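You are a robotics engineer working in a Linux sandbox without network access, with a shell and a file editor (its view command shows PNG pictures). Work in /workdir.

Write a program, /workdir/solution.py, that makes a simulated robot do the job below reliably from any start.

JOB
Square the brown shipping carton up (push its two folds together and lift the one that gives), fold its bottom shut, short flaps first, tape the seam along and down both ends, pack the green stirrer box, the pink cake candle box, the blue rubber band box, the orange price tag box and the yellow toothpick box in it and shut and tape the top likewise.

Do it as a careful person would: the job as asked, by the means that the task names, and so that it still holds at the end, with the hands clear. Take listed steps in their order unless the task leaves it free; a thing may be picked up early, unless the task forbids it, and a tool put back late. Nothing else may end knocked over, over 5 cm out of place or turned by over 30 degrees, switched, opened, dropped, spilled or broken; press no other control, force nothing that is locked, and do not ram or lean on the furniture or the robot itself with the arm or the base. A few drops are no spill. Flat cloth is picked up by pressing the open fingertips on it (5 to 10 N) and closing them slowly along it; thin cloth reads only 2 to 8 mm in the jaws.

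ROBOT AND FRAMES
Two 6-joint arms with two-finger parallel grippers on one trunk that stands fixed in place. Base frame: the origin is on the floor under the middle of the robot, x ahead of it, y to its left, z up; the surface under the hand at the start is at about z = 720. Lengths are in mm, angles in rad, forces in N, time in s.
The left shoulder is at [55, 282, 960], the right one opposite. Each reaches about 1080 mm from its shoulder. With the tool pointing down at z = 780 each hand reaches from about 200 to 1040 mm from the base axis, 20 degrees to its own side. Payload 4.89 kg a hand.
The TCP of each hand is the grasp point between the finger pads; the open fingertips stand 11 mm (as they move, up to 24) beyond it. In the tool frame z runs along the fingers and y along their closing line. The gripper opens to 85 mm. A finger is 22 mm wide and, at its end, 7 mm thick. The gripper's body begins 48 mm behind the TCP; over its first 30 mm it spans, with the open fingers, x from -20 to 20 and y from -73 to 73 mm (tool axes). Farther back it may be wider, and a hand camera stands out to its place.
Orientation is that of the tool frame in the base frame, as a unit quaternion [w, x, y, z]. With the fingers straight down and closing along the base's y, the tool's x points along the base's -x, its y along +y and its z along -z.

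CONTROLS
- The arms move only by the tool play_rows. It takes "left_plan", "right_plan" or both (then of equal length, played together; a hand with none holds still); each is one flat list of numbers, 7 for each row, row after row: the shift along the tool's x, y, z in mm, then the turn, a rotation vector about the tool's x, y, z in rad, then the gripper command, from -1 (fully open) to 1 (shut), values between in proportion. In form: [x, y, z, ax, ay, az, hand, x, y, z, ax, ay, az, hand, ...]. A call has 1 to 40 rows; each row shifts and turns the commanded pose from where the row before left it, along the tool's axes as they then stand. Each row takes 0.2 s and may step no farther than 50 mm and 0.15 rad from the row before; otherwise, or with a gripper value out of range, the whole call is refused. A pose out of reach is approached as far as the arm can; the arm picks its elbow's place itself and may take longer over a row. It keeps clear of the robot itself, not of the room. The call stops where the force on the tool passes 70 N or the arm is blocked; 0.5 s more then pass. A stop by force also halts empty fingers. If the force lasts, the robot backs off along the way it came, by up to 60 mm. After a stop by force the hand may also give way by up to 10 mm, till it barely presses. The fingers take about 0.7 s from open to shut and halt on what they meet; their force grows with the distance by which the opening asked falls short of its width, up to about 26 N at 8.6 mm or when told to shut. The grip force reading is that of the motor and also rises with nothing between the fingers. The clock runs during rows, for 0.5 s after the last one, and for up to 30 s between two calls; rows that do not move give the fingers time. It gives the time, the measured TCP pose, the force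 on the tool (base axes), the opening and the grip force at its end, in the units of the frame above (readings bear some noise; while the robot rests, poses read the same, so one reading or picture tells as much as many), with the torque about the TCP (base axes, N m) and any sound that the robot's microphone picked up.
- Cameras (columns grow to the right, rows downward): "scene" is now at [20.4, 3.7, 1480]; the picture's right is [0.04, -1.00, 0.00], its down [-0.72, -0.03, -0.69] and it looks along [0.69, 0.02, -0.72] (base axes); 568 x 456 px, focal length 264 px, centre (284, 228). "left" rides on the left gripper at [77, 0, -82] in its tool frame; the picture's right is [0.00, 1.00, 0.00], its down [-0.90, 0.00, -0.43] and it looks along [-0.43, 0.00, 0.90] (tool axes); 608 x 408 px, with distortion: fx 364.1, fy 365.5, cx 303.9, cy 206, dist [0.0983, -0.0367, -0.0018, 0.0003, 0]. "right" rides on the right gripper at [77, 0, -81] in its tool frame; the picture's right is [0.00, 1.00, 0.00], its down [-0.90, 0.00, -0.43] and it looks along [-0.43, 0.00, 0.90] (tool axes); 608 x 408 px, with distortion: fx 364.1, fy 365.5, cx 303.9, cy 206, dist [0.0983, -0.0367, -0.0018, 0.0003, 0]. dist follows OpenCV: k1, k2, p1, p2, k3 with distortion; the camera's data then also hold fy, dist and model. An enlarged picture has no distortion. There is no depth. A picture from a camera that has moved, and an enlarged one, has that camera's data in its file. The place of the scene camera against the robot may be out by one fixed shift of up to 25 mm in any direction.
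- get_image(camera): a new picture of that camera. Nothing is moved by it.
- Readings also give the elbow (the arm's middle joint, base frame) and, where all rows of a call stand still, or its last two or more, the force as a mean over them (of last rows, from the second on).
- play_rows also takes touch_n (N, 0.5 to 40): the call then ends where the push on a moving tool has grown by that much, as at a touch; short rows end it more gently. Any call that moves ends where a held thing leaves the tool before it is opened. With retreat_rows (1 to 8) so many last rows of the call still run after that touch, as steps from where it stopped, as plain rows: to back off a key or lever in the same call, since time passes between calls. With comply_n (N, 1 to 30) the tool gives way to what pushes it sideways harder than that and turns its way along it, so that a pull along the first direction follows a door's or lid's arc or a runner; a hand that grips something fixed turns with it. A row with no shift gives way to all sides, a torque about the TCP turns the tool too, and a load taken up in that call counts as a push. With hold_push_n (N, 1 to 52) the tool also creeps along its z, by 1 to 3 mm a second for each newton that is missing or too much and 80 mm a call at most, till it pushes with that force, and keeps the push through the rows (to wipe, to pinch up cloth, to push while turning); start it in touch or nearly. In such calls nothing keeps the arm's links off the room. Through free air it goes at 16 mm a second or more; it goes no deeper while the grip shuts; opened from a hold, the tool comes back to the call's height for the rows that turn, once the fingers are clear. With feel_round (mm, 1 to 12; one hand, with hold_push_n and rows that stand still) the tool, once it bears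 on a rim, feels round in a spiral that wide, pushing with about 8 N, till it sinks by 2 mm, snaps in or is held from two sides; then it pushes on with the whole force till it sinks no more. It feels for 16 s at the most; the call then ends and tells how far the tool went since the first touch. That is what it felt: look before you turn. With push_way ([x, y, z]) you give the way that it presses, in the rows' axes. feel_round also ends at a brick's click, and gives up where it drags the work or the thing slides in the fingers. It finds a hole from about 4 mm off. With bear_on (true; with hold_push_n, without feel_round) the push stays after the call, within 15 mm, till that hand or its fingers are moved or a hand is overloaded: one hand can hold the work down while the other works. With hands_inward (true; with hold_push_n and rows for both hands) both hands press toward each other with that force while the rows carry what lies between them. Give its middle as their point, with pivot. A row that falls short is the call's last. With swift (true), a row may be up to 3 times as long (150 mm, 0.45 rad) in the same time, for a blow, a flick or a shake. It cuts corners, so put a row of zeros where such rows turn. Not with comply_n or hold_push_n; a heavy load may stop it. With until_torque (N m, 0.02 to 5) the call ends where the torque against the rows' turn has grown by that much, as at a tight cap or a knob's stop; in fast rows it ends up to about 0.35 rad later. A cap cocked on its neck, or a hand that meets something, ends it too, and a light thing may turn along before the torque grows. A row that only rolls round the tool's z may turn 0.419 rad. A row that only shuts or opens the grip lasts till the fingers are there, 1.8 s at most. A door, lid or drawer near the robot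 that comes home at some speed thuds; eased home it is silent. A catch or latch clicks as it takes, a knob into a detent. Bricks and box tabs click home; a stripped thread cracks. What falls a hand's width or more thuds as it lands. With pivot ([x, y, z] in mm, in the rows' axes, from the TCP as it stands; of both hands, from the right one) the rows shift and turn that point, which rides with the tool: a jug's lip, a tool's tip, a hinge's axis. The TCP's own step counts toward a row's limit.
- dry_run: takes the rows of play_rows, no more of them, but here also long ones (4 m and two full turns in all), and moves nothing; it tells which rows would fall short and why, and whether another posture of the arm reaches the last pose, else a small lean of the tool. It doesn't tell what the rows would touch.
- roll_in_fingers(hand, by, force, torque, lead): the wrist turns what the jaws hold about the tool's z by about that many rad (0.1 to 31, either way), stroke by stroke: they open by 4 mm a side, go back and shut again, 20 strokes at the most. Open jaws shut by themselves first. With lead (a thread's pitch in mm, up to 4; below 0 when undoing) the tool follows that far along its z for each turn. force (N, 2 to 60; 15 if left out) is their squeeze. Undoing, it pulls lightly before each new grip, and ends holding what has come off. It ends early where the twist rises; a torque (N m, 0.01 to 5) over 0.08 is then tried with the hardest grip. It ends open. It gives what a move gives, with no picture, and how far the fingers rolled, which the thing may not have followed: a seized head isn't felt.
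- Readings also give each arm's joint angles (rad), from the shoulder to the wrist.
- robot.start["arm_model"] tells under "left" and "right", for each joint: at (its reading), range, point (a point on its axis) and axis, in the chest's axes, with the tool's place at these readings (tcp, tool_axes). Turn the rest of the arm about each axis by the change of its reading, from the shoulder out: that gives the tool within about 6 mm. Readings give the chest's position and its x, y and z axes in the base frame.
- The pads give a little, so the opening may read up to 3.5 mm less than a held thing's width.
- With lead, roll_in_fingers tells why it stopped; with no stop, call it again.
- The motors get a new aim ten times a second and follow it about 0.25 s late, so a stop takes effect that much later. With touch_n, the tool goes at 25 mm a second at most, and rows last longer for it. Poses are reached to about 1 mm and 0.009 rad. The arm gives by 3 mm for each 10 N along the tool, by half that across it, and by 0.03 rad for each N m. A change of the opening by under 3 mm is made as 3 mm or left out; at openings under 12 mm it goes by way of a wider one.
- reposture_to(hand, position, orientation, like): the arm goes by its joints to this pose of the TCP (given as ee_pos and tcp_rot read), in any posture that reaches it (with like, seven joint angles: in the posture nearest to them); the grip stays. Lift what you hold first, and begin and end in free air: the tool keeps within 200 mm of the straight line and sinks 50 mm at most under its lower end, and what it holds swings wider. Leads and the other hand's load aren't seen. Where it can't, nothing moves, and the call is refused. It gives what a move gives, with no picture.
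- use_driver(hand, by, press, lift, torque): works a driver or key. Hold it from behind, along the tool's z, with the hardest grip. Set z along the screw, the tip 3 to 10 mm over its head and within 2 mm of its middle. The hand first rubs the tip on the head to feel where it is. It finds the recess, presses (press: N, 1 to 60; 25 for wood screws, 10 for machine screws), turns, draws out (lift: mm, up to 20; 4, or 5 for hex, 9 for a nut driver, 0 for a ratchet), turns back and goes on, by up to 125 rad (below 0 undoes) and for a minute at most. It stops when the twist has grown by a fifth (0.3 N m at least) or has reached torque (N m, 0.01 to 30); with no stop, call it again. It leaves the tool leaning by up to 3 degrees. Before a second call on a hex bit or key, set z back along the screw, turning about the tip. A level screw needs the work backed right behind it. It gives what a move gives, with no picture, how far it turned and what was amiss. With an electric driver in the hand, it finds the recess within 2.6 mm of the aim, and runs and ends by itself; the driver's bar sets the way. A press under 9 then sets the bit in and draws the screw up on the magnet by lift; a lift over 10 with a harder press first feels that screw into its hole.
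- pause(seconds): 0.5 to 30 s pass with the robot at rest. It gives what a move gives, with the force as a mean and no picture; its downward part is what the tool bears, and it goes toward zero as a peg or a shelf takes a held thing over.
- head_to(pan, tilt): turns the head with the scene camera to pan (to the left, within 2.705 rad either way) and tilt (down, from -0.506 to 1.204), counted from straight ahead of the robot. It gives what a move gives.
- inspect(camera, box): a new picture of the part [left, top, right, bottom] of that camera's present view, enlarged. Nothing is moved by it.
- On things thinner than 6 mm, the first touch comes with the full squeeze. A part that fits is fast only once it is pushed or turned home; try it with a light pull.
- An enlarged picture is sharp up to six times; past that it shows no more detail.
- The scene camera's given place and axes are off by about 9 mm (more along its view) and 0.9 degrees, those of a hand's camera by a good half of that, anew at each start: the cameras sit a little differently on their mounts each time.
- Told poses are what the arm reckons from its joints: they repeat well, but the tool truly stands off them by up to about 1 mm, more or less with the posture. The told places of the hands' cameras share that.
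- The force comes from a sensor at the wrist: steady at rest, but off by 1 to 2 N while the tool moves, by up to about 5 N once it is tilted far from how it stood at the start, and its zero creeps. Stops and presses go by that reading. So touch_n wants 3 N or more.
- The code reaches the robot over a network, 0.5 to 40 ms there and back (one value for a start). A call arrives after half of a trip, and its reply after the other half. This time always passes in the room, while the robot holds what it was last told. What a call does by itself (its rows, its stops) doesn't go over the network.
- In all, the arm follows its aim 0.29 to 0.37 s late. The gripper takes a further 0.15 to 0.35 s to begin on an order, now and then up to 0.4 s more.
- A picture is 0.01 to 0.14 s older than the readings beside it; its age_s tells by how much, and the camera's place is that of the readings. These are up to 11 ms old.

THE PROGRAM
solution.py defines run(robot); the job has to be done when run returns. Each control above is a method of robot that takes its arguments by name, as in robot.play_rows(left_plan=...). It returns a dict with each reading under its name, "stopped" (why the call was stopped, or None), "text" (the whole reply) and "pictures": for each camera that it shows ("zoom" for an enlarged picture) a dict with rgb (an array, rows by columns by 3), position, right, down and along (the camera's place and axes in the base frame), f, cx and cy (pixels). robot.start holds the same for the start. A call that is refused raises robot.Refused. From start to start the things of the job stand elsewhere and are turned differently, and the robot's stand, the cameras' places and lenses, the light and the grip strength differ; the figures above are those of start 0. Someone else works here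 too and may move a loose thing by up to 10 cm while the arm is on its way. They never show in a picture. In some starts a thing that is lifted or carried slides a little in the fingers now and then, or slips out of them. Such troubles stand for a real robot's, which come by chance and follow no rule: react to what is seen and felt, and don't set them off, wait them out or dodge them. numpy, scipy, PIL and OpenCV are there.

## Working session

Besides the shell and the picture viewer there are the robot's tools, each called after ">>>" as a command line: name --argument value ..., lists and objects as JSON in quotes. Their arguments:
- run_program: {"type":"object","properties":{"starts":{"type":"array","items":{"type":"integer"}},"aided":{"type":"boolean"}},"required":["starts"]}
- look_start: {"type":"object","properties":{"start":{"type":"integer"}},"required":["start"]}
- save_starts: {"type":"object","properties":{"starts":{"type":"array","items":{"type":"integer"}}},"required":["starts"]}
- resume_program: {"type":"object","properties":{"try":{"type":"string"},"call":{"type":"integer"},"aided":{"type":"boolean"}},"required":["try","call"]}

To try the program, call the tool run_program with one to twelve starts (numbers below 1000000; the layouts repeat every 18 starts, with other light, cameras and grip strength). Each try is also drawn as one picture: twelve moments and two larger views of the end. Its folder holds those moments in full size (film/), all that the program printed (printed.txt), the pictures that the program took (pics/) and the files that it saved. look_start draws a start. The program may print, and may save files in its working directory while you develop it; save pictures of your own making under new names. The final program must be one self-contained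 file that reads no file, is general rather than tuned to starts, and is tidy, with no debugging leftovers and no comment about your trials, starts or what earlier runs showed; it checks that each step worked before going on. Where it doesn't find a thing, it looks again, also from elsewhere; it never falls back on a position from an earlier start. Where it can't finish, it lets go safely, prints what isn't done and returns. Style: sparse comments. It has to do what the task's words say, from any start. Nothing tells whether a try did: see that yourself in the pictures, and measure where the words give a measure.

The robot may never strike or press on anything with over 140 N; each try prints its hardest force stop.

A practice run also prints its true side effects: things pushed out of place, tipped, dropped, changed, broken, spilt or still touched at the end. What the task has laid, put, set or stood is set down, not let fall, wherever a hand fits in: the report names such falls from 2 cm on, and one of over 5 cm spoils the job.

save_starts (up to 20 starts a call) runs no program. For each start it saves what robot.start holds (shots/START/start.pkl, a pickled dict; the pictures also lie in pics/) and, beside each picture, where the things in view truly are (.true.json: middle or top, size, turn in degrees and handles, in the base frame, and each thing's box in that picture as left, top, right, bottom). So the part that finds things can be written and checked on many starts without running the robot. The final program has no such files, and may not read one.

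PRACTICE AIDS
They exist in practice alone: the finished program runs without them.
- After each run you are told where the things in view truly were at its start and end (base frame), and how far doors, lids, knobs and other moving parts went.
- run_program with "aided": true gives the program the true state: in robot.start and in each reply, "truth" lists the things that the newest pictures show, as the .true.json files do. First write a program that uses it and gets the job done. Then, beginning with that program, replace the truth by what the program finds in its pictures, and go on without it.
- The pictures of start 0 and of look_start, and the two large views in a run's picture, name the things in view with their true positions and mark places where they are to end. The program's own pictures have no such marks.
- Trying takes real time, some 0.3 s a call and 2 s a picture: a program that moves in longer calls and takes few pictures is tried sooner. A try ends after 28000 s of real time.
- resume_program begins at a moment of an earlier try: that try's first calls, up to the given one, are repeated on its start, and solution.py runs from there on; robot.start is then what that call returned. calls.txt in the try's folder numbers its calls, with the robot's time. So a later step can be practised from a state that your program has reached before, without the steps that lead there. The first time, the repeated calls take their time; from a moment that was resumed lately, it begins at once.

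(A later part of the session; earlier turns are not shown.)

```bash
cd /workdir; cat dev/things.py dev/eyes.py
```

```text
# ---------------------------------------------------------------- the things of the job

TABLE, TABLE_GREY = 720., V(0.27, 0.28, 0.29)

# The carton: half length and width to the middle of the card, which is 2 * SKIN thick.
HALF_X, HALF_Y, SKIN, FLAP = 106.75, 71.75, 1.75, 70.
SHORT_HINGE, LONG_HINGE = 47., 51.  # from the middle of the walls
OPEN_END, SHUT_END, END_WALL = LONG_HINGE + FLAP, LONG_HINGE + SKIN, HALF_X + SKIN
SHORT_FLAP, LONG_FLAP = 134., 204.

GOODS = {'green': (118, 45, 30), 'pink': (100, 50, 26), 'blue': (75, 52, 34),
         'orange': (82, 40, 28), 'yellow': (75, 42, 30)}
BOARDS, BOARD_TOP = {'left': (330, 150), 'right': (180, 110)}, TABLE + 12

# The gun's frame: x along the handle toward the roller, z up as it lies.
HANDLE, HUB, ROLLER, ROLLER_R = V(-86, -18, 0), V(37.5, 11.5, 27), V(141.5, -49, 0), 12.
GUN_MIDDLE, HANDLE_GAP = TABLE + 29, 22.
GUN_GRIP, GUN_AXES = V(-50, -18, 2), Ry(-45) @ DOWN

# hue, its spread, least saturation, least value
COLOURS = {'wood': (35, 13, 0.2, 0.35), 'rim': (30, 16, 0.35, 0.12), 'tape': (32, 9, 0.6, 0.12), 'red': (2, 12, 0.55, 0.22),
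           'green': (128, 38, 0.19, 0.12), 'pink': (338, 24, 0.17, 0.2), 'blue': (221, 12, 0.3, 0.14),
           'orange': (24, 7.5, 0.54, 0.25), 'yellow': (50, 11, 0.6, 0.18)}


class Frame:
    def __init__(self, origin, yaw, pitch=0., roll=0.):
        self.o, self.yaw, self.pitch, self.roll = V(*origin), yaw, pitch, roll
        self.R = Rotation.from_euler('ZYX', (yaw, pitch, roll), degrees=True).as_matrix()

    def __call__(self, x, y, z=0.):
        return self.o + self.R @ V(x, y, z)

    def local(self, point):
        return (point - self.o) @ self.R

    def near(self, other, distance, turn):
        return np.linalg.norm((self.o - other.o)[:2]) < distance and abs(wrap(self.yaw - other.yaw)) < turn


# A model makes a shape of its figures, which begin with x, y and yaw.

def board_model(hand):
    return lambda x: [block(V(x[0], x[1], (TABLE + BOARD_TOP) / 2), Rz(x[2]), (*BOARDS[hand], BOARD_TOP - TABLE))]


def flat_model(x):
    """The two upper panels of the folded carton, which gapes a little."""
    at = Frame((x[0], x[1], TABLE), x[2])
    return [block(at(0, -70, 12.5), at.R, (2 * OPEN_END, LONG_FLAP, 0)),
            block(at(0, 105, 9.7), at.R @ Rx(-2.3), (2 * (SHORT_HINGE + FLAP), SHORT_FLAP, 0))]


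def lying_model(far_end):
    """The carton on an end wall, open toward the robot. Further figure: its skew."""
    def model(x):
        axes = Rz(x[2]) @ np.array([[1, 0, 0], [0, 1, sin(x[3])], [0, 0, cos(x[3])]])
        middle = V(x[0], x[1], TABLE + END_WALL) + axes @ V((far_end - OPEN_END + 2) / 2, 0, 0)
        return [block(middle, axes, (far_end + OPEN_END - 2, 2 * (HALF_Y + SKIN), 2 * END_WALL))]
    return model


def standing_model(lower_end):
    """Further figures: its skew and, unless it is shut, the inward angles of the left and the right flap."""
    def model(x):
        o, R = V(x[0], x[1], TABLE + lower_end), Rz(x[2]) @ np.array([[1, -sin(x[3]), 0], [0, cos(x[3]), 0], [0, 0, 1]])
        low, high, width = 4 - lower_end, SHORT_HINGE + SKIN, 2 * (HALF_Y + SKIN)
        shape = [block(o + UP * (low + high) / 2, R, (2 * END_WALL, width, high - low))]
        for s, angle in zip((1, -1), x[4:]):
            flap = R @ Rx(s * angle)
            shape += [block(o + R @ V(0, s * HALF_Y, LONG_HINGE) + flap[:, 2] * FLAP / 2, flap, (LONG_FLAP, 2 * SKIN, FLAP)),
                      block(o + R @ V(s * HALF_X, 0, SHORT_HINGE + FLAP / 2), R, (2 * SKIN, SHORT_FLAP, FLAP))]
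        return shape if len(x) > 4 else shape + [block(o + UP * LONG_HINGE, R, (LONG_FLAP, width, 2 * SKIN))]
    return model


def gun_parts():
    """The corner points and the colour of each part, from the plate up, measured from the handle's middle."""
    drum = lambda radius, *zs: [(*HUB[:2] + radius * V(cos(t), sin(t)), z) for t in range(0, 360, 30) for z in zs]
    plate = [(x, y, -27) for x, y in ((-38, 26), (71, 26), (153, -46), (147, -56), (-38, -29))]
    handle = corners([block(HANDLE, np.eye(3), (135, 23, 30))])
    parts = (plate, None), (drum(36, -25), 'red'), (drum(52, -24, 24), 'tape'), (handle, 'red'), (drum(36, 26), 'red')
    return [(points - HANDLE, colour) for points, colour in parts]


def goods_model(size):
    """Further figures: z, pitch and roll."""
    return lambda x: [block(V(x[0], x[1], x[3]), Rz(x[2]) @ Ry(x[4]) @ Rx(x[5]), size)]


# ---------------------------------------------------------------- finding things

def grid(xs, ys, zs):
    return np.stack(np.meshgrid(xs, ys, zs, indexing='ij'), -1).reshape(-1, 3)


def extent(view, pixels, z):
    """Middle, yaw, length and width of a patch that lies at height z."""
    (x, y), (a, b), angle = cv2.minAreaRect(np.float32(view.back(pixels, z)[:, :2]))
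    return V(x, y, z), wrap(angle + 90 * (b > a)), max(a, b), min(a, b)


class Map:
    """The table from above, as one view shows it."""
    CELL = 4.

    def __init__(self, view, z):
        self.view = view
        xs, ys = np.arange(420, 1200, self.CELL), np.arange(-760, 560, self.CELL)
        self.places = np.dstack(np.meshgrid(xs, ys, [z], indexing='ij'))

    def cover(self, *colours):
        return self.view.sample(np.float32(np.max([self.view.mask(c) for c in colours], 0)), self.view.project(self.places))

    def beyond(self, x, size, places=None):
        offsets = (self.places[..., :2] if places is None else places) - x[:2]
        return np.max(abs(offsets @ Rz(x[2])[:2, :2]) - V(*size) / 2, -1)

    def rectangle(self, cover, size, turn):
        """The x, y and yaw of the rectangle that suits the cover best."""
        n = int(np.hypot(*size) / 2 / self.CELL) + 6
        offsets, best = np.moveaxis(np.mgrid[-n:n + 1, -n:n + 1], 0, -1) * self.CELL, (-1, None)
        for yaw in range(-turn, turn + 1, 3):
            out = self.beyond(V(0, 0, yaw), size, offsets)
            body, rim, ring = out < 0, (out < 0) & (out > -16), (out > 0) & (out < 12)
            kernel = np.float32(body / body.sum() + rim / rim.sum() - ring / ring.sum())
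            score = cv2.filter2D(cover, -1, kernel, borderType=cv2.BORDER_CONSTANT)
            if score.max() > best[0]:
                best = score.max(), V(*self.places.reshape(-1, 3)[score.argmax(), :2], yaw)
        return best[1]


class Eyes:
    """Each finder returns None where the pictures do not bear it out."""

    def __init__(self, robot, arms):
        self.robot, self.arms = robot, arms
        self.fix = {camera: np.zeros(6) for camera in ('scene',) + HANDS}
        self.gain, self.seen_boards = {}, None
        robot.head_to(pan=0., tilt=0.8)
        arms.rest()
        self.whole = self.view('scene', robot.get_image(camera='scene'))

    def view(self, camera, reply):
        """A camera's first picture sets its white balance, by the grey of the table."""
        picture, = reply['pictures'].values()
        if camera not in self.gain:
            raw = View(picture, self.fix[camera])
            pixels = raw.project(grid(range(660, 1000, 8), range(-560, 340, 8), [TABLE]))
            colours = raw.sample(raw.rgb, pixels[raw.inside(pixels)][None])[0]
            grey = (colours.min(1) > 0.7 * colours.max(1)) & (colours.max(1) < 0.55)
            self.gain[camera] = TABLE_GREY / np.median(colours[grey], 0) if grey.sum() > 100 else 1.
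        return View(picture, self.fix[camera], self.gain[camera])

    def forget(self):
        for fix in self.fix.values():
            fix[:] = 0

    def hands(self, *hands):
        self.arms.rest()
        return [self.view(h, self.robot.get_image(camera=h)) for h in hands]

    def scene(self, shape, margin):
        """An enlarged picture of the shape and its surroundings."""
        pixels = self.whole.project(corners([(middle, axes, half + margin) for middle, axes, half in shape]))
        box = np.clip([pixels.min(0), pixels.max(0)], 0, self.whole.size).ravel()
        return self.view('scene', self.robot.inspect(camera='scene', box=[int(v) for v in box]))

    def table(self):
        return self.scene([block(V(800, -130, TABLE), np.eye(3), (520, 1040, 0))], 10)

    def boards(self, view):
        """Rough places of the goods boards, one on either side of the flat carton."""
        above, size = Map(view, BOARD_TOP - 3), (2 * OPEN_END, 350)
        flat = above.rectangle(above.cover('wood'), size, 45)
        cover = above.cover('wood', *GOODS) * (above.beyond(flat, size) > 3)
        beside = lambda hand: abs(above.places[..., 1] - flat[1] - SIDE[hand] * 280) < 120
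        return {h: above.rectangle(np.float32(cover * beside(h)), BOARDS[h], 24) for h in HANDS}

    def calibrate(self, sightings, rough):
        """Corrects the three cameras so that all (hand, view) pairs agree on that hand's board; returns the boards."""
        def shapes(x):
            for i, fix in enumerate(self.fix.values()):
                fix[:] = x[6 + 6 * i:12 + 6 * i]
            return {h: board_model(h)(x[3 * i:3 * i + 3]) for i, h in enumerate(HANDS)}

        def misses(x):
            shape = shapes(x)
            return np.concatenate([line.misses(shape[h]) for h, line in lines])

        prior = x = np.r_[rough['left'], rough['right'], np.zeros(18)]
        spread = np.r_[[50, 50, 10] * 2, 15, 15, 20, [12] * 3, ([4, 4, 7] + [7] * 3) * 2]
        lines = [(h, Silhouette(view, board_model(h)(search(board_model(h), rough[h], [view], 60, 5))).snap(16))
                 for h, view in sightings]
        for kind, span in ((Silhouette, 10), (Silhouette, 4), (Outline, 1.5), (Outline, 1.5), (Outline, 1.5)):
            x = solve(misses, x, prior, spread)
            shape = shapes(x)
            lines = [(h, kind(view, shape[h]).snap(span)) for h, view in sightings]
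        shares = V(*[line.found(shape[h]) / max(20, line.asked) for h, line in lines])
        log('calibrated', x, 100 * shares)
        if shares.min() > 0.45 and shares.mean() > 0.68 and np.all(abs(x - prior) < 5 * spread):
            self.seen_boards = {h: Frame((*x[3 * i:3 * i + 2], BOARD_TOP), x[3 * i + 2]) for i, h in enumerate(HANDS)}
            return self.seen_boards

    def floor(self, point):
        on_board = any(np.all(2 * abs(board.local(point)[:2]) < BOARDS[h]) for h, board in self.seen_boards.items())
        return BOARD_TOP if on_board else TABLE

    def front_edge(self, view, behind):
        """Where the table's wooden rim lies, this side of the given x."""
        above = Map(view, TABLE)
        xs, ys = above.places[:, 0, 0], above.places[0, :, 1]
        rim = (above.cover('rim')[:, abs(ys + 130) < 400].mean(1) > 0.75) & (xs < behind)
        return xs[rim].max() + Map.CELL / 2 if rim.any() else None

    def flat(self, edge, *hands):
        """The folded carton. Colour tells nothing this side of the table's edge, where much else is brown."""
        near = hands and self.hands(*hands)
        above = Map(near[0] if near else self.table(), TABLE + 10)
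        x = above.rectangle((above.cover('wood') - 0.5) * (above.places[..., 0] > edge), (2 * OPEN_END, 350), 45)
        views = near or [self.scene(flat_model(x), 50)]
        x, share = fit(flat_model, search(flat_model, x, views, 18, 6), (5, 5, 3), views)
        log('flat', x, share)
        if share > 0.52:
            return Frame((x[0], x[1], TABLE), x[2])

    def carton(self, model, guess, more, hands=()):
        """The carton's figures; more holds first guesses of those after the yaw."""
        start = V(*guess.o[:2], guess.yaw, *more)
        near = hands and self.hands(*hands)
        for span, turn, step in ((27, 9, 3.), (120, 30, 6.)):
            views = near or [self.scene(model(start), span)]
            x = search(model, start, views, span, turn, step)
            x, share = fit(model, x, (6, 6, 3, 5, 8, 8)[:len(x)], views, reaches=(6, 4, 3, 2, 1.5))
            log('carton', x, share)
            if share > (0.4 if hands else 0.66):
                return x

    def goods_at(self, name, size, x, views, span, turn):
        """Fits a box near x; returns how well it shows, and its figures."""
        model = goods_model(size)
        x = search(model, x, views, span, turn, 2.)
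        x, share = fit(model, x, (5, 5, 5, 0.3, 0.7, 0.1), views, reaches=(3, 3, 2, 1.5), within=1.2)
        middle, axes, half = model(x)[0]
        top = middle + (grid(np.linspace(-0.9, 0.9, 15), np.linspace(-0.85, 0.85, 9), [1]) * half) @ axes.T
        coloured = max(view.share(view.mask(name, glare), top) * (1 - glare / 2) for view in views for glare in (0, 0.55))
        label = max(view.share(np.uint8((view.hsv[..., 1] < 0.25) & (view.hsv[..., 2] > 0.45)), top) for view in views)
        return share * min(1, coloured / 0.16) * min(1, coloured + label + 0.3) * (1 if label > 0.1 else 0.75), x

    def goods_near(self, name, thing, size, view):
        worth, x = self.goods_at(name, size, (*thing.o[:2], thing.yaw, thing.o[2], thing.pitch, 0), [view], 16, 12)
        log(name, 'near', x, worth)
        if worth > 0.65:
            return Frame((x[0], x[1], x[3]), x[2], x[4]), size
        return self.goods(name, [view], [thing.o[2] - size[2] / 2], size != GOODS[name])

    def goods(self, name, views, levels=(BOARD_TOP, TABLE), fallen=False, enough=0.55):
        """Looks for a box that rests at one of these levels; returns its frame and its size in that frame."""
        a, b, c = GOODS[name]
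        best = enough, None, None
        for size, level in product(((a, b, c), (a, c, b), (b, c, a))[:3 if fallen else 1], levels):
            tried = []
            for middle, yaw, length, width in (extent(view, pixels, level + 0.75 * size[2])
                                               for view in views for pixels in view.blobs(name, level + size[2], 300)[:3]):
                if 0.5 * size[0] < length < a + 55 and all(np.linalg.norm(middle - t) > 20 for t in tried) and best[0] < 0.88:
                    tried.append(middle)
                    for turn in (0, 90)[:2 if width > 0.7 * length else 1]:
                        start = *middle[:2], yaw + turn, level + size[2] / 2, 0, 0
                        worth, x = self.goods_at(name, size, start, views, 18, 36)
                        worth -= 0.05 * (size[1] != b) + 0.13 * (level in (TABLE, BOARD_TOP) and level != self.floor(middle))
                        log(name, size, x, worth)
                        best = max(best, (worth, x, size), key=lambda found: found[0])
        _, x, size = best
        return size and (Frame((x[0], x[1], x[3]), x[2], x[4]), size)

    def room(self, thing, size, view):
        """Where along the box the fingers keep farthest off its neighbours."""
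        taken = cv2.morphologyEx(np.max([view.mask(c) for c in (*GOODS, 'red')], 0), cv2.MORPH_CLOSE, np.ones((9, 9), np.uint8))
        beside, most = size[1] / 2 + np.arange(8, 25, 4), min(size[0] / 2 - 16, 68 - size[0] / 2)
        fingers = lambda x: thing.o + grid(x + np.arange(-14, 15, 4), np.r_[beside, -beside], [size[2] / 2 - 6]) @ thing.R.T
        return min(np.linspace(-most, most, 7), key=lambda x: view.share(taken, fingers(x)) + 0.001 * abs(x))

    def held(self, name, size, hand, usual):
        """Where a held box sits: its middle in the tool's axes, and how far it is turned between the fingers."""
        view, = self.hands(hand)
        p, R = self.arms.pose(hand)
        mask = cv2.medianBlur(view.mask(name), 7)
        patches = [c for c in cv2.findContours(mask, cv2.RETR_EXTERNAL, cv2.CHAIN_APPROX_NONE)[0]
                   if cv2.contourArea(c) > 500 and abs(c[..., 0].mean() - view.centre[0]) < 90]
        hull = cv2.convexHull(np.vstack(patches))[:, 0] if patches else np.zeros((1, 2))
        sides = zip(hull, np.roll(hull, 1, 0))
        rim = np.vstack([np.linspace(a, b, int(np.linalg.norm(b - a) / 8) + 1, False) for a, b in sides])
        rim = rim[view.inside(rim, 4)]
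        if len(rim) < 30:
            return usual
        rim = view.rays(rim) @ view.axes

        def misses(x):
            points = (corners([block(p + R @ x[:3], R @ Ry(x[3]), size)]) - view.eye) @ view.axes
            return (rim @ ConvexHull(points[:, :2] / points[:, 2:]).equations.T).max(1) * view.focal[0] / 3

        x = solve(misses, usual, usual, V(4, 1, 3, 3))
        log('held', usual, x - usual, np.median(abs(misses(x))), np.mean(abs(misses(x)) < 1))
        return x * V(1, 0, 1, 1) if np.mean(abs(misses(x)) < 1) > 0.7 else usual

    def gun(self, view):
        """By its red handle and the red hub of its roll."""
        patches = view.blobs('red', GUN_MIDDLE, 1200)
        handles = [e for e in (extent(view, p, GUN_MIDDLE) for p in patches) if 110 < e[2] < 185 and e[3] < 65]
        hubs = [e for e in (extent(view, p, GUN_MIDDLE + HUB[2]) for p in patches) if 55 < e[3] and e[2] < 85]
        for handle, along, _, _ in handles:
            for hub, _, _, _ in hubs:
                seen, known = (hub - handle)[:2], (HUB - HANDLE)[:2]
                yaw = wrap(np.degrees(np.arctan2(*seen[::-1]) - np.arctan2(*known[::-1])), 360)
                if abs(np.linalg.norm(seen) - np.linalg.norm(known)) < 14 and abs(wrap(yaw - along)) < 10:
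                    return Frame((hub + handle - Rz(yaw) @ (HUB + HANDLE)) / 2, yaw)

    def fallen_gun(self, views):
        """The gun in any pose: the one whose drawing agrees best with the colours in all of the views."""
        parts, ink = gun_parts(), {None: 1, 'tape': 2, 'red': 3}
        masks = [np.maximum(2 * view.mask('tape'), 3 * view.mask('red', 0.3))[::2, ::2] for view in views]
        gain = np.array([[0, 0, 0, 0], [0, 0, -0.4, -1], [-0.4, 0, 0.4, -0.4], [-1, 0, -1, 1]])  # drawn, seen

        def agreement(x):
            at, counts = Frame(x[:3], *x[3:]), 0
            for view, mask in zip(views, masks):
                drawn = np.zeros_like(mask)
                for points, colour in parts[::1 if at.local(view.eye)[2] > 0 else -1]:
                    pixels = np.int32(8 * view.project(at.o + points @ at.R.T))
                    cv2.fillConvexPoly(drawn, cv2.convexHull(pixels), ink[colour], shift=4)
                counts += np.bincount((4 * drawn + mask)[drawn > 0], minlength=16).reshape(4, 4)
            return counts

        misfit, guesses = lambda x: -np.sum(gain * agreement(x)), []
        for pixels in views[0].blobs('red', GUN_MIDDLE, 1200)[:3]:
            middle, way = pixels.mean(0), np.linalg.eigh(np.cov(pixels.T))[1][:, 1]
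            ends = middle + np.outer(np.percentile((pixels - middle) @ way, [0, 100]), way)
            for one, other in product(*np.stack([views[0].back(ends, TABLE + z) for z in range(15, 230, 15)], 1)):
                for x, y, z in (one - other, other - one)[:2 * int(abs(np.linalg.norm(one - other) - 135) < 25)]:
                    yaw, pitch = np.degrees([np.arctan2(y, x), np.arctan2(-z, np.hypot(x, y))])
                    guesses += [V(*(one + other) / 2, yaw, pitch, roll) for roll in (0, 90, 180, 270)]
        polish = lambda x: minimize(misfit, x, method='Nelder-Mead', options={'initial_simplex': x + 8 * np.eye(7, 6), 'maxfev': 250}).x
        if guesses:
            x = min(map(polish, sorted(guesses, key=misfit)[:4]), key=misfit)
            counts = agreement(x)[2:]
            log('fallen gun', len(guesses), x, 100 * counts[:, 2:].diagonal() / counts.sum(1))
            if np.all(counts[:, 2:].diagonal() > V(0.5, 0.75) * counts.sum(1)):
                return Frame(Frame(x[:3], *x[3:])(*-HANDLE), *x[3:])

    def roller(self, place, axes):
        """How far the held gun's roller is from this place, along the gun's x and z."""
        view = self.scene([block(place, axes, (0, 0, 0))], 95)
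        axis = axes[:, 2]
        toward = view.eye - place - axis * ((view.eye - place) @ axis)
        toward /= np.linalg.norm(toward)
        down = np.cross(axis, toward) * np.sign(np.cross(axis, toward) @ axes[:, 0])
        rows, columns = np.arange(-50, 50.1, 0.5), np.arange(-92, 92.1, 0.5)
        points = place + 0.8 * ROLLER_R * toward + rows[:, None, None] * down + columns[:, None] * axis
        cover = view.sample(np.float32(view.mask('tape')), view.project(points))
        t, s = np.mgrid[-20:20.1:0.5, -32:32.1:0.5]
        band = (t < ROLLER_R) & (abs(s) < 24)
        zones = (band & (t > -8), 1), ((t > ROLLER_R) & (abs(s) < 24), -0.5), ((abs(t - 2) < 10) & (abs(s) > 24), -0.5)
        score = cv2.filter2D(cover, -1, np.float32(sum(zone * weight / zone.sum() for zone, weight in zones)))[40:-40, 64:-64]
        row, column = np.unravel_index(score.argmax(), score.shape)
        log('roller', rows[40 + row] / (down @ axes[:, 0]), columns[64 + column], score.max())
        if score.max() > 0.6:
            return V(rows[40 + row] / (down @ axes[:, 0]), columns[64 + column])

    def taped(self, view, box, xs, zs):
        """Whether the seam is warmer in colour than the card on both sides of it, at each of these places (z from the top)."""
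        ys = np.arange(-60, 61, 2)
        places = np.array([box.o + grid([x], ys, [SHUT_END + z]) @ box.R.T for x, z in product(xs, zs)])
        warmth = view.sample(view.warmth, view.project(places))
        zone = lambda middle, half: np.median(warmth[:, abs(ys - middle) < half], 1)
        lead = max((zone(y, 16) - np.maximum(zone(y - 38, 9), zone(y + 38, 9)) for y in range(-12, 13, 4)), key=np.mean)
        log('tape', '%.2f %.2f' % (np.median(lead), lead.min()))
        return lead > 0.12
```

>>> run_program --starts '[7242]'

```text
start 7242: the program ran to its end; ended at 1 s after 11 calls; force stops 0; side effects: none; picture: runs/071_start7242/film.png
truly, at the start (base frame, mm): brown shipping carton middle [703.0, -7.0, 722.0], turned -96.0 degrees; green stirrer box middle [615.0, 234.0, 747.0], turned 109.0 degrees; brown shipping carton inside top [659.0, -2.0, 793.0], turned -96.0 degrees; pink cake candle box middle [697.0, 256.0, 745.0], turned -86.0 degrees; blue rubber band box middle [747.0, -319.0, 749.0], turned -90.0 degrees; orange price tag box middle [774.0, 188.0, 746.0], turned 87.0 degrees; yellow toothpick box middle [657.0, -324.0, 747.0], turned -84.0 degrees; short goods board middle [705.0, -321.0, 726.0], turned -87.0 degrees; brown shipping carton back wall middle [687.0, -146.0, 731.0], turned to 178.0 degrees (shut 90.0, open 0.0); brown shipping carton back top flap middle [773.0, -156.0, 731.0], turned to 0.0 degrees (shut 90.0, open 0.0); brown shipping carton back bottom flap middle [601.0, -136.0, 731.0], turned to 0.0 degrees (shut 90.0, open 0.0); long goods board middle [752.0, 211.0, 730.0], turned -86.0 degrees; rubber ball middle [877.0, 219.0, 754.0], turned -86.0 degrees; red tape gun middle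 [760.0, -473.0, 749.0], turned 10.0 degrees; shipping carton leaflet middle [996.0, -116.0, 853.0], turned -85.0 degrees; brown shipping carton front top flap middle [789.0, -17.0, 722.0], turned to 0.0 degrees (shut 90.0, open 0.0)
truly, at the end (base frame, mm): brown shipping carton middle [703.0, -7.0, 722.0], turned -96.0 degrees; green stirrer box middle [615.0, 234.0, 747.0], turned 109.0 degrees; brown shipping carton inside top [659.0, -2.0, 793.0], turned -96.0 degrees; pink cake candle box middle [697.0, 256.0, 745.0], turned -86.0 degrees; blue rubber band box middle [747.0, -319.0, 749.0], turned -90.0 degrees; orange price tag box middle [774.0, 188.0, 746.0], turned 87.0 degrees; yellow toothpick box middle [657.0, -324.0, 747.0], turned -84.0 degrees; short goods board middle [705.0, -321.0, 726.0], turned -87.0 degrees; brown shipping carton back wall middle [687.0, -146.0, 731.0], turned to 178.0 degrees (shut 90.0, open 0.0); brown shipping carton back top flap middle [773.0, -156.0, 731.0], turned to 0.0 degrees (shut 90.0, open 0.0); brown shipping carton back bottom flap middle [601.0, -136.0, 731.0], turned to 0.0 degrees (shut 90.0, open 0.0); long goods board middle [752.0, 211.0, 730.0], turned -86.0 degrees; rubber ball middle [877.0, 219.0, 754.0], turned -86.0 degrees; red tape gun middle [760.0, -473.0, 749.0], turned 10.0 degrees; shipping carton leaflet middle [996.0, -116.0, 853.0], turned -85.0 degrees; brown shipping carton front top flap middle [789.0, -17.0, 722.0], turned to 0.0 degrees (shut 90.0, open 0.0)
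truly, parts that move: brown shipping carton back wall turns from 90 (shut) to 0 (open) degrees: 178 at the start, 178 to 178 on the way, 178 at the end; brown shipping carton back top flap turns from 90 (shut) to 0 (open) degrees: 0 at the start, 0 to 0 on the way, 0 at the end; brown shipping carton back bottom flap turns from 90 (shut) to 0 (open) degrees: 0 at the start, 0 to 0 on the way, 0 at the end; brown shipping carton front top flap turns from 90 (shut) to 0 (open) degrees: 0 at the start, 0 to 0 on the way, 0 at the end
{'stopped': None, 'text': 'every row is in reach'} ['stopped', 'text', 'every row is in reach', 'pictures']
{'stopped': None, 'text': 'every row is in reach'} ['stopped', 'text', 'every row is in reach', 'pictures']
{'stopped': None, 'text': 'right hand would fall short: row 2 (row 2: joint 6 at its end (1 is at the shoulder); short by 1.0 mm and 0.105 rad; another posture of the arm reaches the last pose)'} ['stopped', 'text', 'right hand would fall short', 'pictures']
{'stopped': None, 'text': 'every row is in reach'} ['stopped', 'text', 'every row is in reach', 'pictures']
{'stopped': None, 'text': 'right hand would fall short: row 1, 2 (row 1: joint 3 at its end (1 is at the shoulder); short by 219.0 mm and 0.0 rad; another posture of the arm reaches the last pose)'} ['stopped', 'text', 'right hand would fall short', 'pictures']
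{'stopped': None, 'text': 'right hand would fall short: row 1, 2 (row 1: joint 3 at its end (1 is at the shoulder); short by 92.0 mm and 0.367 rad; another posture of the arm reaches the last pose)'} ['stopped', 'text', 'right hand would fall short', 'pictures']
{'stopped': None, 'text': 'every row is in reach'} ['stopped', 'text', 'every row is in reach', 'pictures']
{'stopped': None, 'text': 'every row is in reach'} ['stopped', 'text', 'every row is in reach', 'pictures']
{'stopped': None, 'text': 'every row is in reach'} ['stopped', 'text', 'every row is in reach', 'pictures']
{'stopped': None, 'text': "right hand would fall short: row 2 (row 2: the arm would meet the robot's body; short by 29.0 mm and 0.506 rad; another posture of the arm reaches the last pose)"} ['stopped', 'text', 'right hand would fall short', 'pictures']
1.2
```

```bash
cd /workdir; cp dev/old/final_d.py solution.py; python3 -c "import ast;ast.parse(open('solution.py').read());print('ok')"; grep -c 'log(' solution.py; python3 -c "print([ (n, n%18) for n in (9001,9020,9039,9058,9077,9096,9115,9134,9153,9172,9191,9210)])"; cat dev/x14.py; cat dev/kin.py | head -80
```

```text
ok
1
[(9001, 1), (9020, 2), (9039, 3), (9058, 4), (9077, 5), (9096, 6), (9115, 7), (9134, 8), (9153, 9), (9172, 10), (9191, 11), (9210, 12)]
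# dev only: lets the gun fall during one carry
import inspect as _inspect, copy
_move=Arms.move; DROP={}
def move(s,left=None,right=None,**kw):
    fr=sys._getframe(1); name=fr.f_code.co_name; job=STATE['job']
    if not DROP:
        rng=np.random.default_rng(int(abs(s.robot.start['left_ee_pos'][0])*10)); DROP.update(phase=rng.choice(list(PHASES)),u=rng.random(),done=False)
    if not DROP['done'] and right is not None and job.gun_way and s.holds('right'):
        last=right[-1] if isinstance(right,list) else right
        up=np.allclose(last[0],job.gun_way[-1][0])
        phase={'take_gun':'A' if up else '','put_gun':'D','draw_strip':'C' if up else 'B'}.get(name)
        if phase==DROP['phase']:
            lo,hi={'A':(0.2,0.9),'B':(0.0,0.5),'C':(0.0,0.8),'D':(0,0.45)}[phase]
            path=s.rows({'right':right if isinstance(right,list) else [right]},45,0.14)['right']
            k=int(len(path)*(lo+(hi-lo)*DROP['u'])); DROP['done']=True
            s.play({'right':[p if i<k else p[:2]+(45.,) for i,p in enumerate(path[:k+4])]})
            s.grip('right',SHUT); log('DROPPED',phase,k,len(path)); print('dropped',phase,k,len(path),s.now['t'])
            AFTER(job)
            if k+4>=len(path): return False
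            right=path[-1][:2]+(SHUT,)
    return _move(s,left,right,**kw)
Arms.move=move
PHASES='ABCD'
class Done(BaseException): pass
def AFTER(job):
    a,e=job.arms,job.eyes
    a.move(right=(V(660,-260,TABLE+450),DOWN,OPEN)); a.rest(2)
    e.table(); e.hands('right')
    T=[t for t in REC[-1]['truth']+REC[-2]['truth'] if 'gun' in t['name']]
    print(T[:1])
    if T:
        c=V(*T[0]['centre'])
        for R in (Rz(-20)@DOWN, flat_side('right',15)):
            a.move(right=looking_at(c,R,400)+(OPEN,)); e.hands('right')
    raise Done
def MAIN(robot):
    try: _run(robot)
    except Done: pass
NOTES=False
class Arm:
    def __init__(s,model,chest):
        k=[0,1,3,4,5,6]
        s.q0=np.array(model['at'])[k]; s.lim=np.array(model['range'])[k]
        s.pt=np.array(model['point'])[k]+chest; s.ax=np.array(model['axis'])[k]
        s.ax/=np.linalg.norm(s.ax,axis=1)[:,None]
        s.tcp=np.array(model['tcp'])+chest; s.R0=Rot.from_matrix(np.array(model['tool_axes']).T).as_matrix()
    def fk(s,q):
        R=np.eye(3); t=np.zeros(3); pts=[]; axs=[]
        for p,a,d in zip(s.pt,s.ax,q-s.q0):
            pts.append(R@p+t); axs.append(R@a)
            M=cv2.Rodrigues(a*d)[0]; t=t+R@(p-M@p); R=R@M
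        return R@s.tcp+t,R@s.R0,np.array(pts),np.array(axs)
    def ik(s,q,p,R,n=30):
        q=np.array(q,float)
        for _ in range(n):
            p1,R1,pts,axs=s.fk(q)
            e=np.r_[p-p1,300*Rot.from_matrix(R@R1.T).as_rotvec()]
            if np.linalg.norm(e)<0.05: break
            J=np.vstack([np.cross(axs,p1-pts).T,300*axs.T])
            d=np.linalg.solve(J.T@J+25*np.eye(6),J.T@e)
            q+=d/max(1,np.abs(d).max()/0.4)
        return q,np.linalg.norm(e)
    def follow(s,q,poses,show=True):
        p,R=s.fk(q)[:2]; out=[]
        for P in poses:
            P=(np.array(P[0],float),P[1]); w=Rot.from_matrix(R.T@P[1]).as_rotvec(); n=int(max(np.linalg.norm(P[0]-p)/30,np.linalg.norm(w)/0.1))+1
            worst=0; mar=9; step=0
            for i in range(1,n+1):
                q1,e=s.ik(q,p+(P[0]-p)*i/n,R@Rot.from_rotvec(w*i/n).as_matrix()); step=max(step,np.abs(q1-q).max()); q=q1
                worst=max(worst,e); mar=min(mar,(q-s.lim[:,0]).min(),(s.lim[:,1]-q).min())
            p,R=P[:2]; out.append((q,worst,mar,step))
            if show:
                pts=s.fk(q)[2]
                print('  q',np.round(q,2).tolist(),'err %.1f margin %.2f step %.2f'%(worst,mar,step),'w1',pts[3].astype(int),'w2',pts[4].astype(int))
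        return q if show else out
```

```bash
cd /workdir; grep -n 'log(' solution.py
```

```text
192:        self.warmth = np.log((rgb[..., 0] + 0.015) / (rgb[..., 2] + 0.015))
```

>>> run_program --starts '[9001,9020,9039,9058,9077,9096,9115,9134,9153,9172,9191,9210]'

```text
start 9001: the program ran to its end; ended at 626 s after 392 calls; force stops 0; side effects: none; picture: runs/072_start9001/film.png
truly, at the start (base frame, mm): brown shipping carton middle [808.0, -48.0, 722.0], turned -91.0 degrees; green stirrer box middle [722.0, 189.0, 747.0], turned -95.0 degrees; brown shipping carton inside top [764.0, -47.0, 793.0], turned -91.0 degrees; pink cake candle box middle [807.0, 184.0, 745.0], turned -89.0 degrees; blue rubber band box middle [836.0, -373.0, 749.0], turned -100.0 degrees; orange price tag box middle [950.0, 115.0, 746.0], turned 2.0 degrees; yellow toothpick box middle [747.0, -362.0, 747.0], turned -94.0 degrees; brown shipping carton right bottom flap middle [723.0, -222.0, 724.0], turned to -0.0 degrees (shut 90.0, open 0.0); brown shipping carton back bottom flap middle [719.0, -186.0, 731.0], turned to 0.0 degrees (shut 90.0, open 0.0); short goods board middle [795.0, -368.0, 726.0], turned -97.0 degrees; brown shipping carton right wall middle [805.0, -223.0, 724.0], turned to 2.0 degrees (shut 90.0, open 0.0); brown shipping carton back wall middle [806.0, -188.0, 731.0], turned to 178.0 degrees (shut 90.0, open 0.0); red tape gun middle [843.0, -517.0, 749.0], turned 3.0 degrees; brown shipping carton back top flap middle [892.0, -190.0, 731.0], turned to 0.0 degrees (shut 90.0, open 0.0); brown shipping carton front bottom flap middle [722.0, -47.0, 722.0], turned to 0.0 degrees (shut 90.0, open 0.0); brown shipping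 carton left bottom flap middle [727.0, -11.0, 728.0], turned to 0.0 degrees (shut 90.0, open 0.0)
truly, at the end (base frame, mm): brown shipping carton middle [752.0, -33.0, 772.0], turned -3.0 degrees; green stirrer box middle [800.0, -106.0, 742.0], turned -93.0 degrees; brown shipping carton front top flap middle [750.0, -69.0, 823.0], turned to 90.3 degrees (shut 90.0, open 0.0); red tape gun middle [849.0, -528.0, 749.0], turned -7.0 degrees; brown shipping carton left top flap middle [680.0, -99.0, 819.0], turned to 90.0 degrees (shut 90.0, open 0.0); long goods board middle [846.0, 181.0, 730.0], turned -93.0 degrees; brown shipping carton right top flap middle [822.0, -110.0, 819.0], turned to 90.0 degrees (shut 90.0, open 0.0); brown shipping carton back top flap middle [752.0, -141.0, 823.0], turned to 90.2 degrees (shut 90.0, open 0.0); brown shipping carton front bottom flap middle [750.0, -69.0, 722.0], turned to 90.0 degrees (shut 90.0, open 0.0); short goods board middle [796.0, -368.0, 726.0], turned -98.0 degrees; brown shipping carton left wall middle [644.0, -99.0, 772.0], turned to 87.3 degrees (shut 90.0, open 0.0); brown shipping carton right wall middle [858.0, -111.0, 772.0], turned to 87.3 degrees (shut 90.0, open 0.0); rubber ball middle [971.0, 174.0, 754.0], turned -93.0 degrees; brown shipping carton back wall middle [750.0, -177.0, 772.0], turned to 92.7 degrees (shut 90.0, open 0.0)
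truly, parts that move: brown shipping carton right bottom flap turns from 90 (shut) to 0 (open) degrees: -0 at the start, -0 to 91.6 on the way, 89.7 at the end; brown shipping carton back bottom flap turns from 90 (shut) to 0 (open) degrees: 0 at the start, 0 to 90.4 on the way, 90 at the end; brown shipping carton right wall turns from 90 (shut) to 0 (open) degrees: 2 at the start, 2 to 134.7 on the way, 87.3 at the end; brown shipping carton back wall turns from 90 (shut) to 0 (open) degrees: 178 at the start, 45.3 to 178 on the way, 92.7 at the end; brown shipping carton back top flap turns from 90 (shut) to 0 (open) degrees: 0 at the start, -95.5 to 90.4 on the way, 90.2 at the end; brown shipping carton front bottom flap turns from 90 (shut) to 0 (open) degrees: 0 at the start, 0 to 90.3 on the way, 90 at the end; brown shipping carton left bottom flap turns from 90 (shut) to 0 (open) degrees: 0 at the start, 0 to 92 on the way, 89.7 at the end; brown shipping carton left wall turns from 90 (shut) to 0 (open) degrees: 2 at the start, 2 to 134.7 on the way, 87.3 at the end
The carton is packed, shut and taped.

start 9020: the program ran to its end; ended at 602 s after 385 calls; force stops 0; side effects: none; picture: runs/072_start9020/film.png
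truly, at the start (base frame, mm): brown shipping carton middle [763.0, 9.0, 722.0], turned -90.0 degrees; green stirrer box middle [623.0, 222.0, 747.0], turned -94.0 degrees; brown shipping carton inside top [718.0, 9.0, 793.0], turned -90.0 degrees; pink cake candle box middle [708.0, 219.0, 745.0], turned -88.0 degrees; blue rubber band box middle [718.0, -304.0, 749.0], turned -91.0 degrees; orange price tag box middle [862.0, 269.0, 746.0], turned 177.0 degrees; yellow toothpick box middle [628.0, -307.0, 747.0], turned -85.0 degrees; short goods board middle [676.0, -306.0, 726.0], turned -88.0 degrees; brown shipping carton right bottom flap middle [680.0, -166.0, 724.0], turned to -0.0 degrees (shut 90.0, open 0.0); brown shipping carton back bottom flap middle [676.0, -131.0, 731.0], turned to 0.0 degrees (shut 90.0, open 0.0); brown shipping carton right wall middle [762.0, -166.0, 724.0], turned to 2.0 degrees (shut 90.0, open 0.0); brown shipping carton back wall middle [762.0, -131.0, 731.0], turned to 178.0 degrees (shut 90.0, open 0.0); long goods board middle [748.0, 217.0, 730.0], turned -92.0 degrees; red tape gun middle [760.0, -473.0, 749.0], turned 10.0 degrees; brown shipping carton right top flap middle [845.0, -166.0, 724.0], turned to -0.0 degrees (shut 90.0, open 0.0); brown shipping carton back top flap middle [849.0, -131.0, 731.0], turned to 0.0 degrees (shut 90.0, open 0.0)
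truly, at the end (base frame, mm): brown shipping carton middle [689.0, 20.0, 772.0], turned -3.0 degrees; green stirrer box middle [736.0, -52.0, 742.0], turned -93.0 degrees; brown shipping carton front top flap middle [687.0, -15.0, 823.0], turned to 90.3 degrees (shut 90.0, open 0.0); long goods board middle [748.0, 217.0, 730.0], turned -92.0 degrees; red tape gun middle [767.0, -487.0, 749.0], turned -5.0 degrees; brown shipping carton left top flap middle [617.0, -46.0, 819.0], turned to 90.0 degrees (shut 90.0, open 0.0); brown shipping carton right top flap middle [759.0, -56.0, 819.0], turned to 90.0 degrees (shut 90.0, open 0.0); rubber ball middle [873.0, 212.0, 754.0], turned -92.0 degrees; brown shipping carton back top flap middle [690.0, -88.0, 823.0], turned to 90.2 degrees (shut 90.0, open 0.0); brown shipping carton left wall middle [582.0, -46.0, 772.0], turned to 87.3 degrees (shut 90.0, open 0.0); short goods board middle [676.0, -306.0, 726.0], turned -88.0 degrees; brown shipping carton right wall middle [795.0, -57.0, 772.0], turned to 87.3 degrees (shut 90.0, open 0.0); brown shipping carton left bottom flap middle [617.0, -46.0, 725.0], turned to 89.7 degrees (shut 90.0, open 0.0); brown shipping carton back wall middle [688.0, -123.0, 772.0], turned to 92.7 degrees (shut 90.0, open 0.0)
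truly, parts that move: brown shipping carton right bottom flap turns from 90 (shut) to 0 (open) degrees: -0 at the start, -0 to 90.3 on the way, 89.7 at the end; brown shipping carton back bottom flap turns from 90 (shut) to 0 (open) degrees: 0 at the start, 0 to 90.3 on the way, 90 at the end; brown shipping carton right wall turns from 90 (shut) to 0 (open) degrees: 2 at the start, 2 to 135 on the way, 87.3 at the end; brown shipping carton back wall turns from 90 (shut) to 0 (open) degrees: 178 at the start, 45 to 178 on the way, 92.7 at the end; brown shipping carton right top flap turns from 90 (shut) to 0 (open) degrees: -0 at the start, -0 to 90 on the way, 90 at the end; brown shipping carton back top flap turns from 90 (shut) to 0 (open) degrees: 0 at the start, -94.4 to 90.3 on the way, 90.2 at the end; brown shipping carton left bottom flap turns from 90 (shut) to 0 (open) degrees: 0 at the start, 0 to 92.1 on the way, 89.7 at the end; brown shipping carton front bottom flap turns from 90 (shut) to 0 (open) degrees: 0 at the start, 0 to 90.3 on the way, 90 at the end
The carton is packed, shut and taped.

start 9039: the program ran to its end; ended at 608 s after 379 calls; force stops 0; side effects: none; picture: runs/072_start9039/film.png
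truly, at the start (base frame, mm): brown shipping carton middle [736.0, 7.0, 722.0], turned -92.0 degrees; green stirrer box middle [618.0, 225.0, 747.0], turned -96.0 degrees; brown shipping carton inside top [691.0, 8.0, 793.0], turned -92.0 degrees; pink cake candle box middle [702.0, 219.0, 745.0], turned -90.0 degrees; blue rubber band box middle [711.0, -306.0, 749.0], turned -87.0 degrees; orange price tag box middle [809.0, 297.0, 744.0], turned -56.0 degrees; yellow toothpick box middle [622.0, -316.0, 747.0], turned -81.0 degrees; short goods board middle [670.0, -311.0, 726.0], turned -84.0 degrees; brown shipping carton right bottom flap middle [648.0, -166.0, 724.0], turned to -0.0 degrees (shut 90.0, open 0.0); brown shipping carton back bottom flap middle [645.0, -131.0, 731.0], turned to 0.0 degrees (shut 90.0, open 0.0); brown shipping carton back wall middle [731.0, -133.0, 731.0], turned to 178.0 degrees (shut 90.0, open 0.0); long goods board middle [742.0, 217.0, 730.0], turned -94.0 degrees; brown shipping carton back top flap middle [818.0, -136.0, 731.0], turned to 0.0 degrees (shut 90.0, open 0.0); red tape gun middle [753.0, -475.0, 749.0], turned 10.0 degrees; brown shipping carton left bottom flap middle [654.0, 44.0, 728.0], turned to 0.0 degrees (shut 90.0, open 0.0); rubber ball middle [867.0, 208.0, 754.0], turned -94.0 degrees
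truly, at the end (base frame, mm): brown shipping carton middle [690.0, 14.0, 772.0], turned -3.0 degrees; brown shipping carton front top flap middle [688.0, -21.0, 823.0], turned to 90.3 degrees (shut 90.0, open 0.0); long goods board middle [742.0, 217.0, 730.0], turned -94.0 degrees; red tape gun middle [762.0, -491.0, 749.0], turned -5.0 degrees; brown shipping carton left top flap middle [619.0, -53.0, 819.0], turned to 90.0 degrees (shut 90.0, open 0.0); brown shipping carton right top flap middle [761.0, -63.0, 819.0], turned to 90.0 degrees (shut 90.0, open 0.0); rubber ball middle [867.0, 208.0, 754.0], turned -94.0 degrees; brown shipping carton back top flap middle [691.0, -94.0, 823.0], turned to 90.2 degrees (shut 90.0, open 0.0); brown shipping carton left wall middle [583.0, -52.0, 772.0], turned to 87.3 degrees (shut 90.0, open 0.0); short goods board middle [670.0, -311.0, 726.0], turned -84.0 degrees; brown shipping carton right wall middle [797.0, -63.0, 772.0], turned to 87.3 degrees (shut 90.0, open 0.0); brown shipping carton back wall middle [689.0, -129.0, 772.0], turned to 92.7 degrees (shut 90.0, open 0.0)
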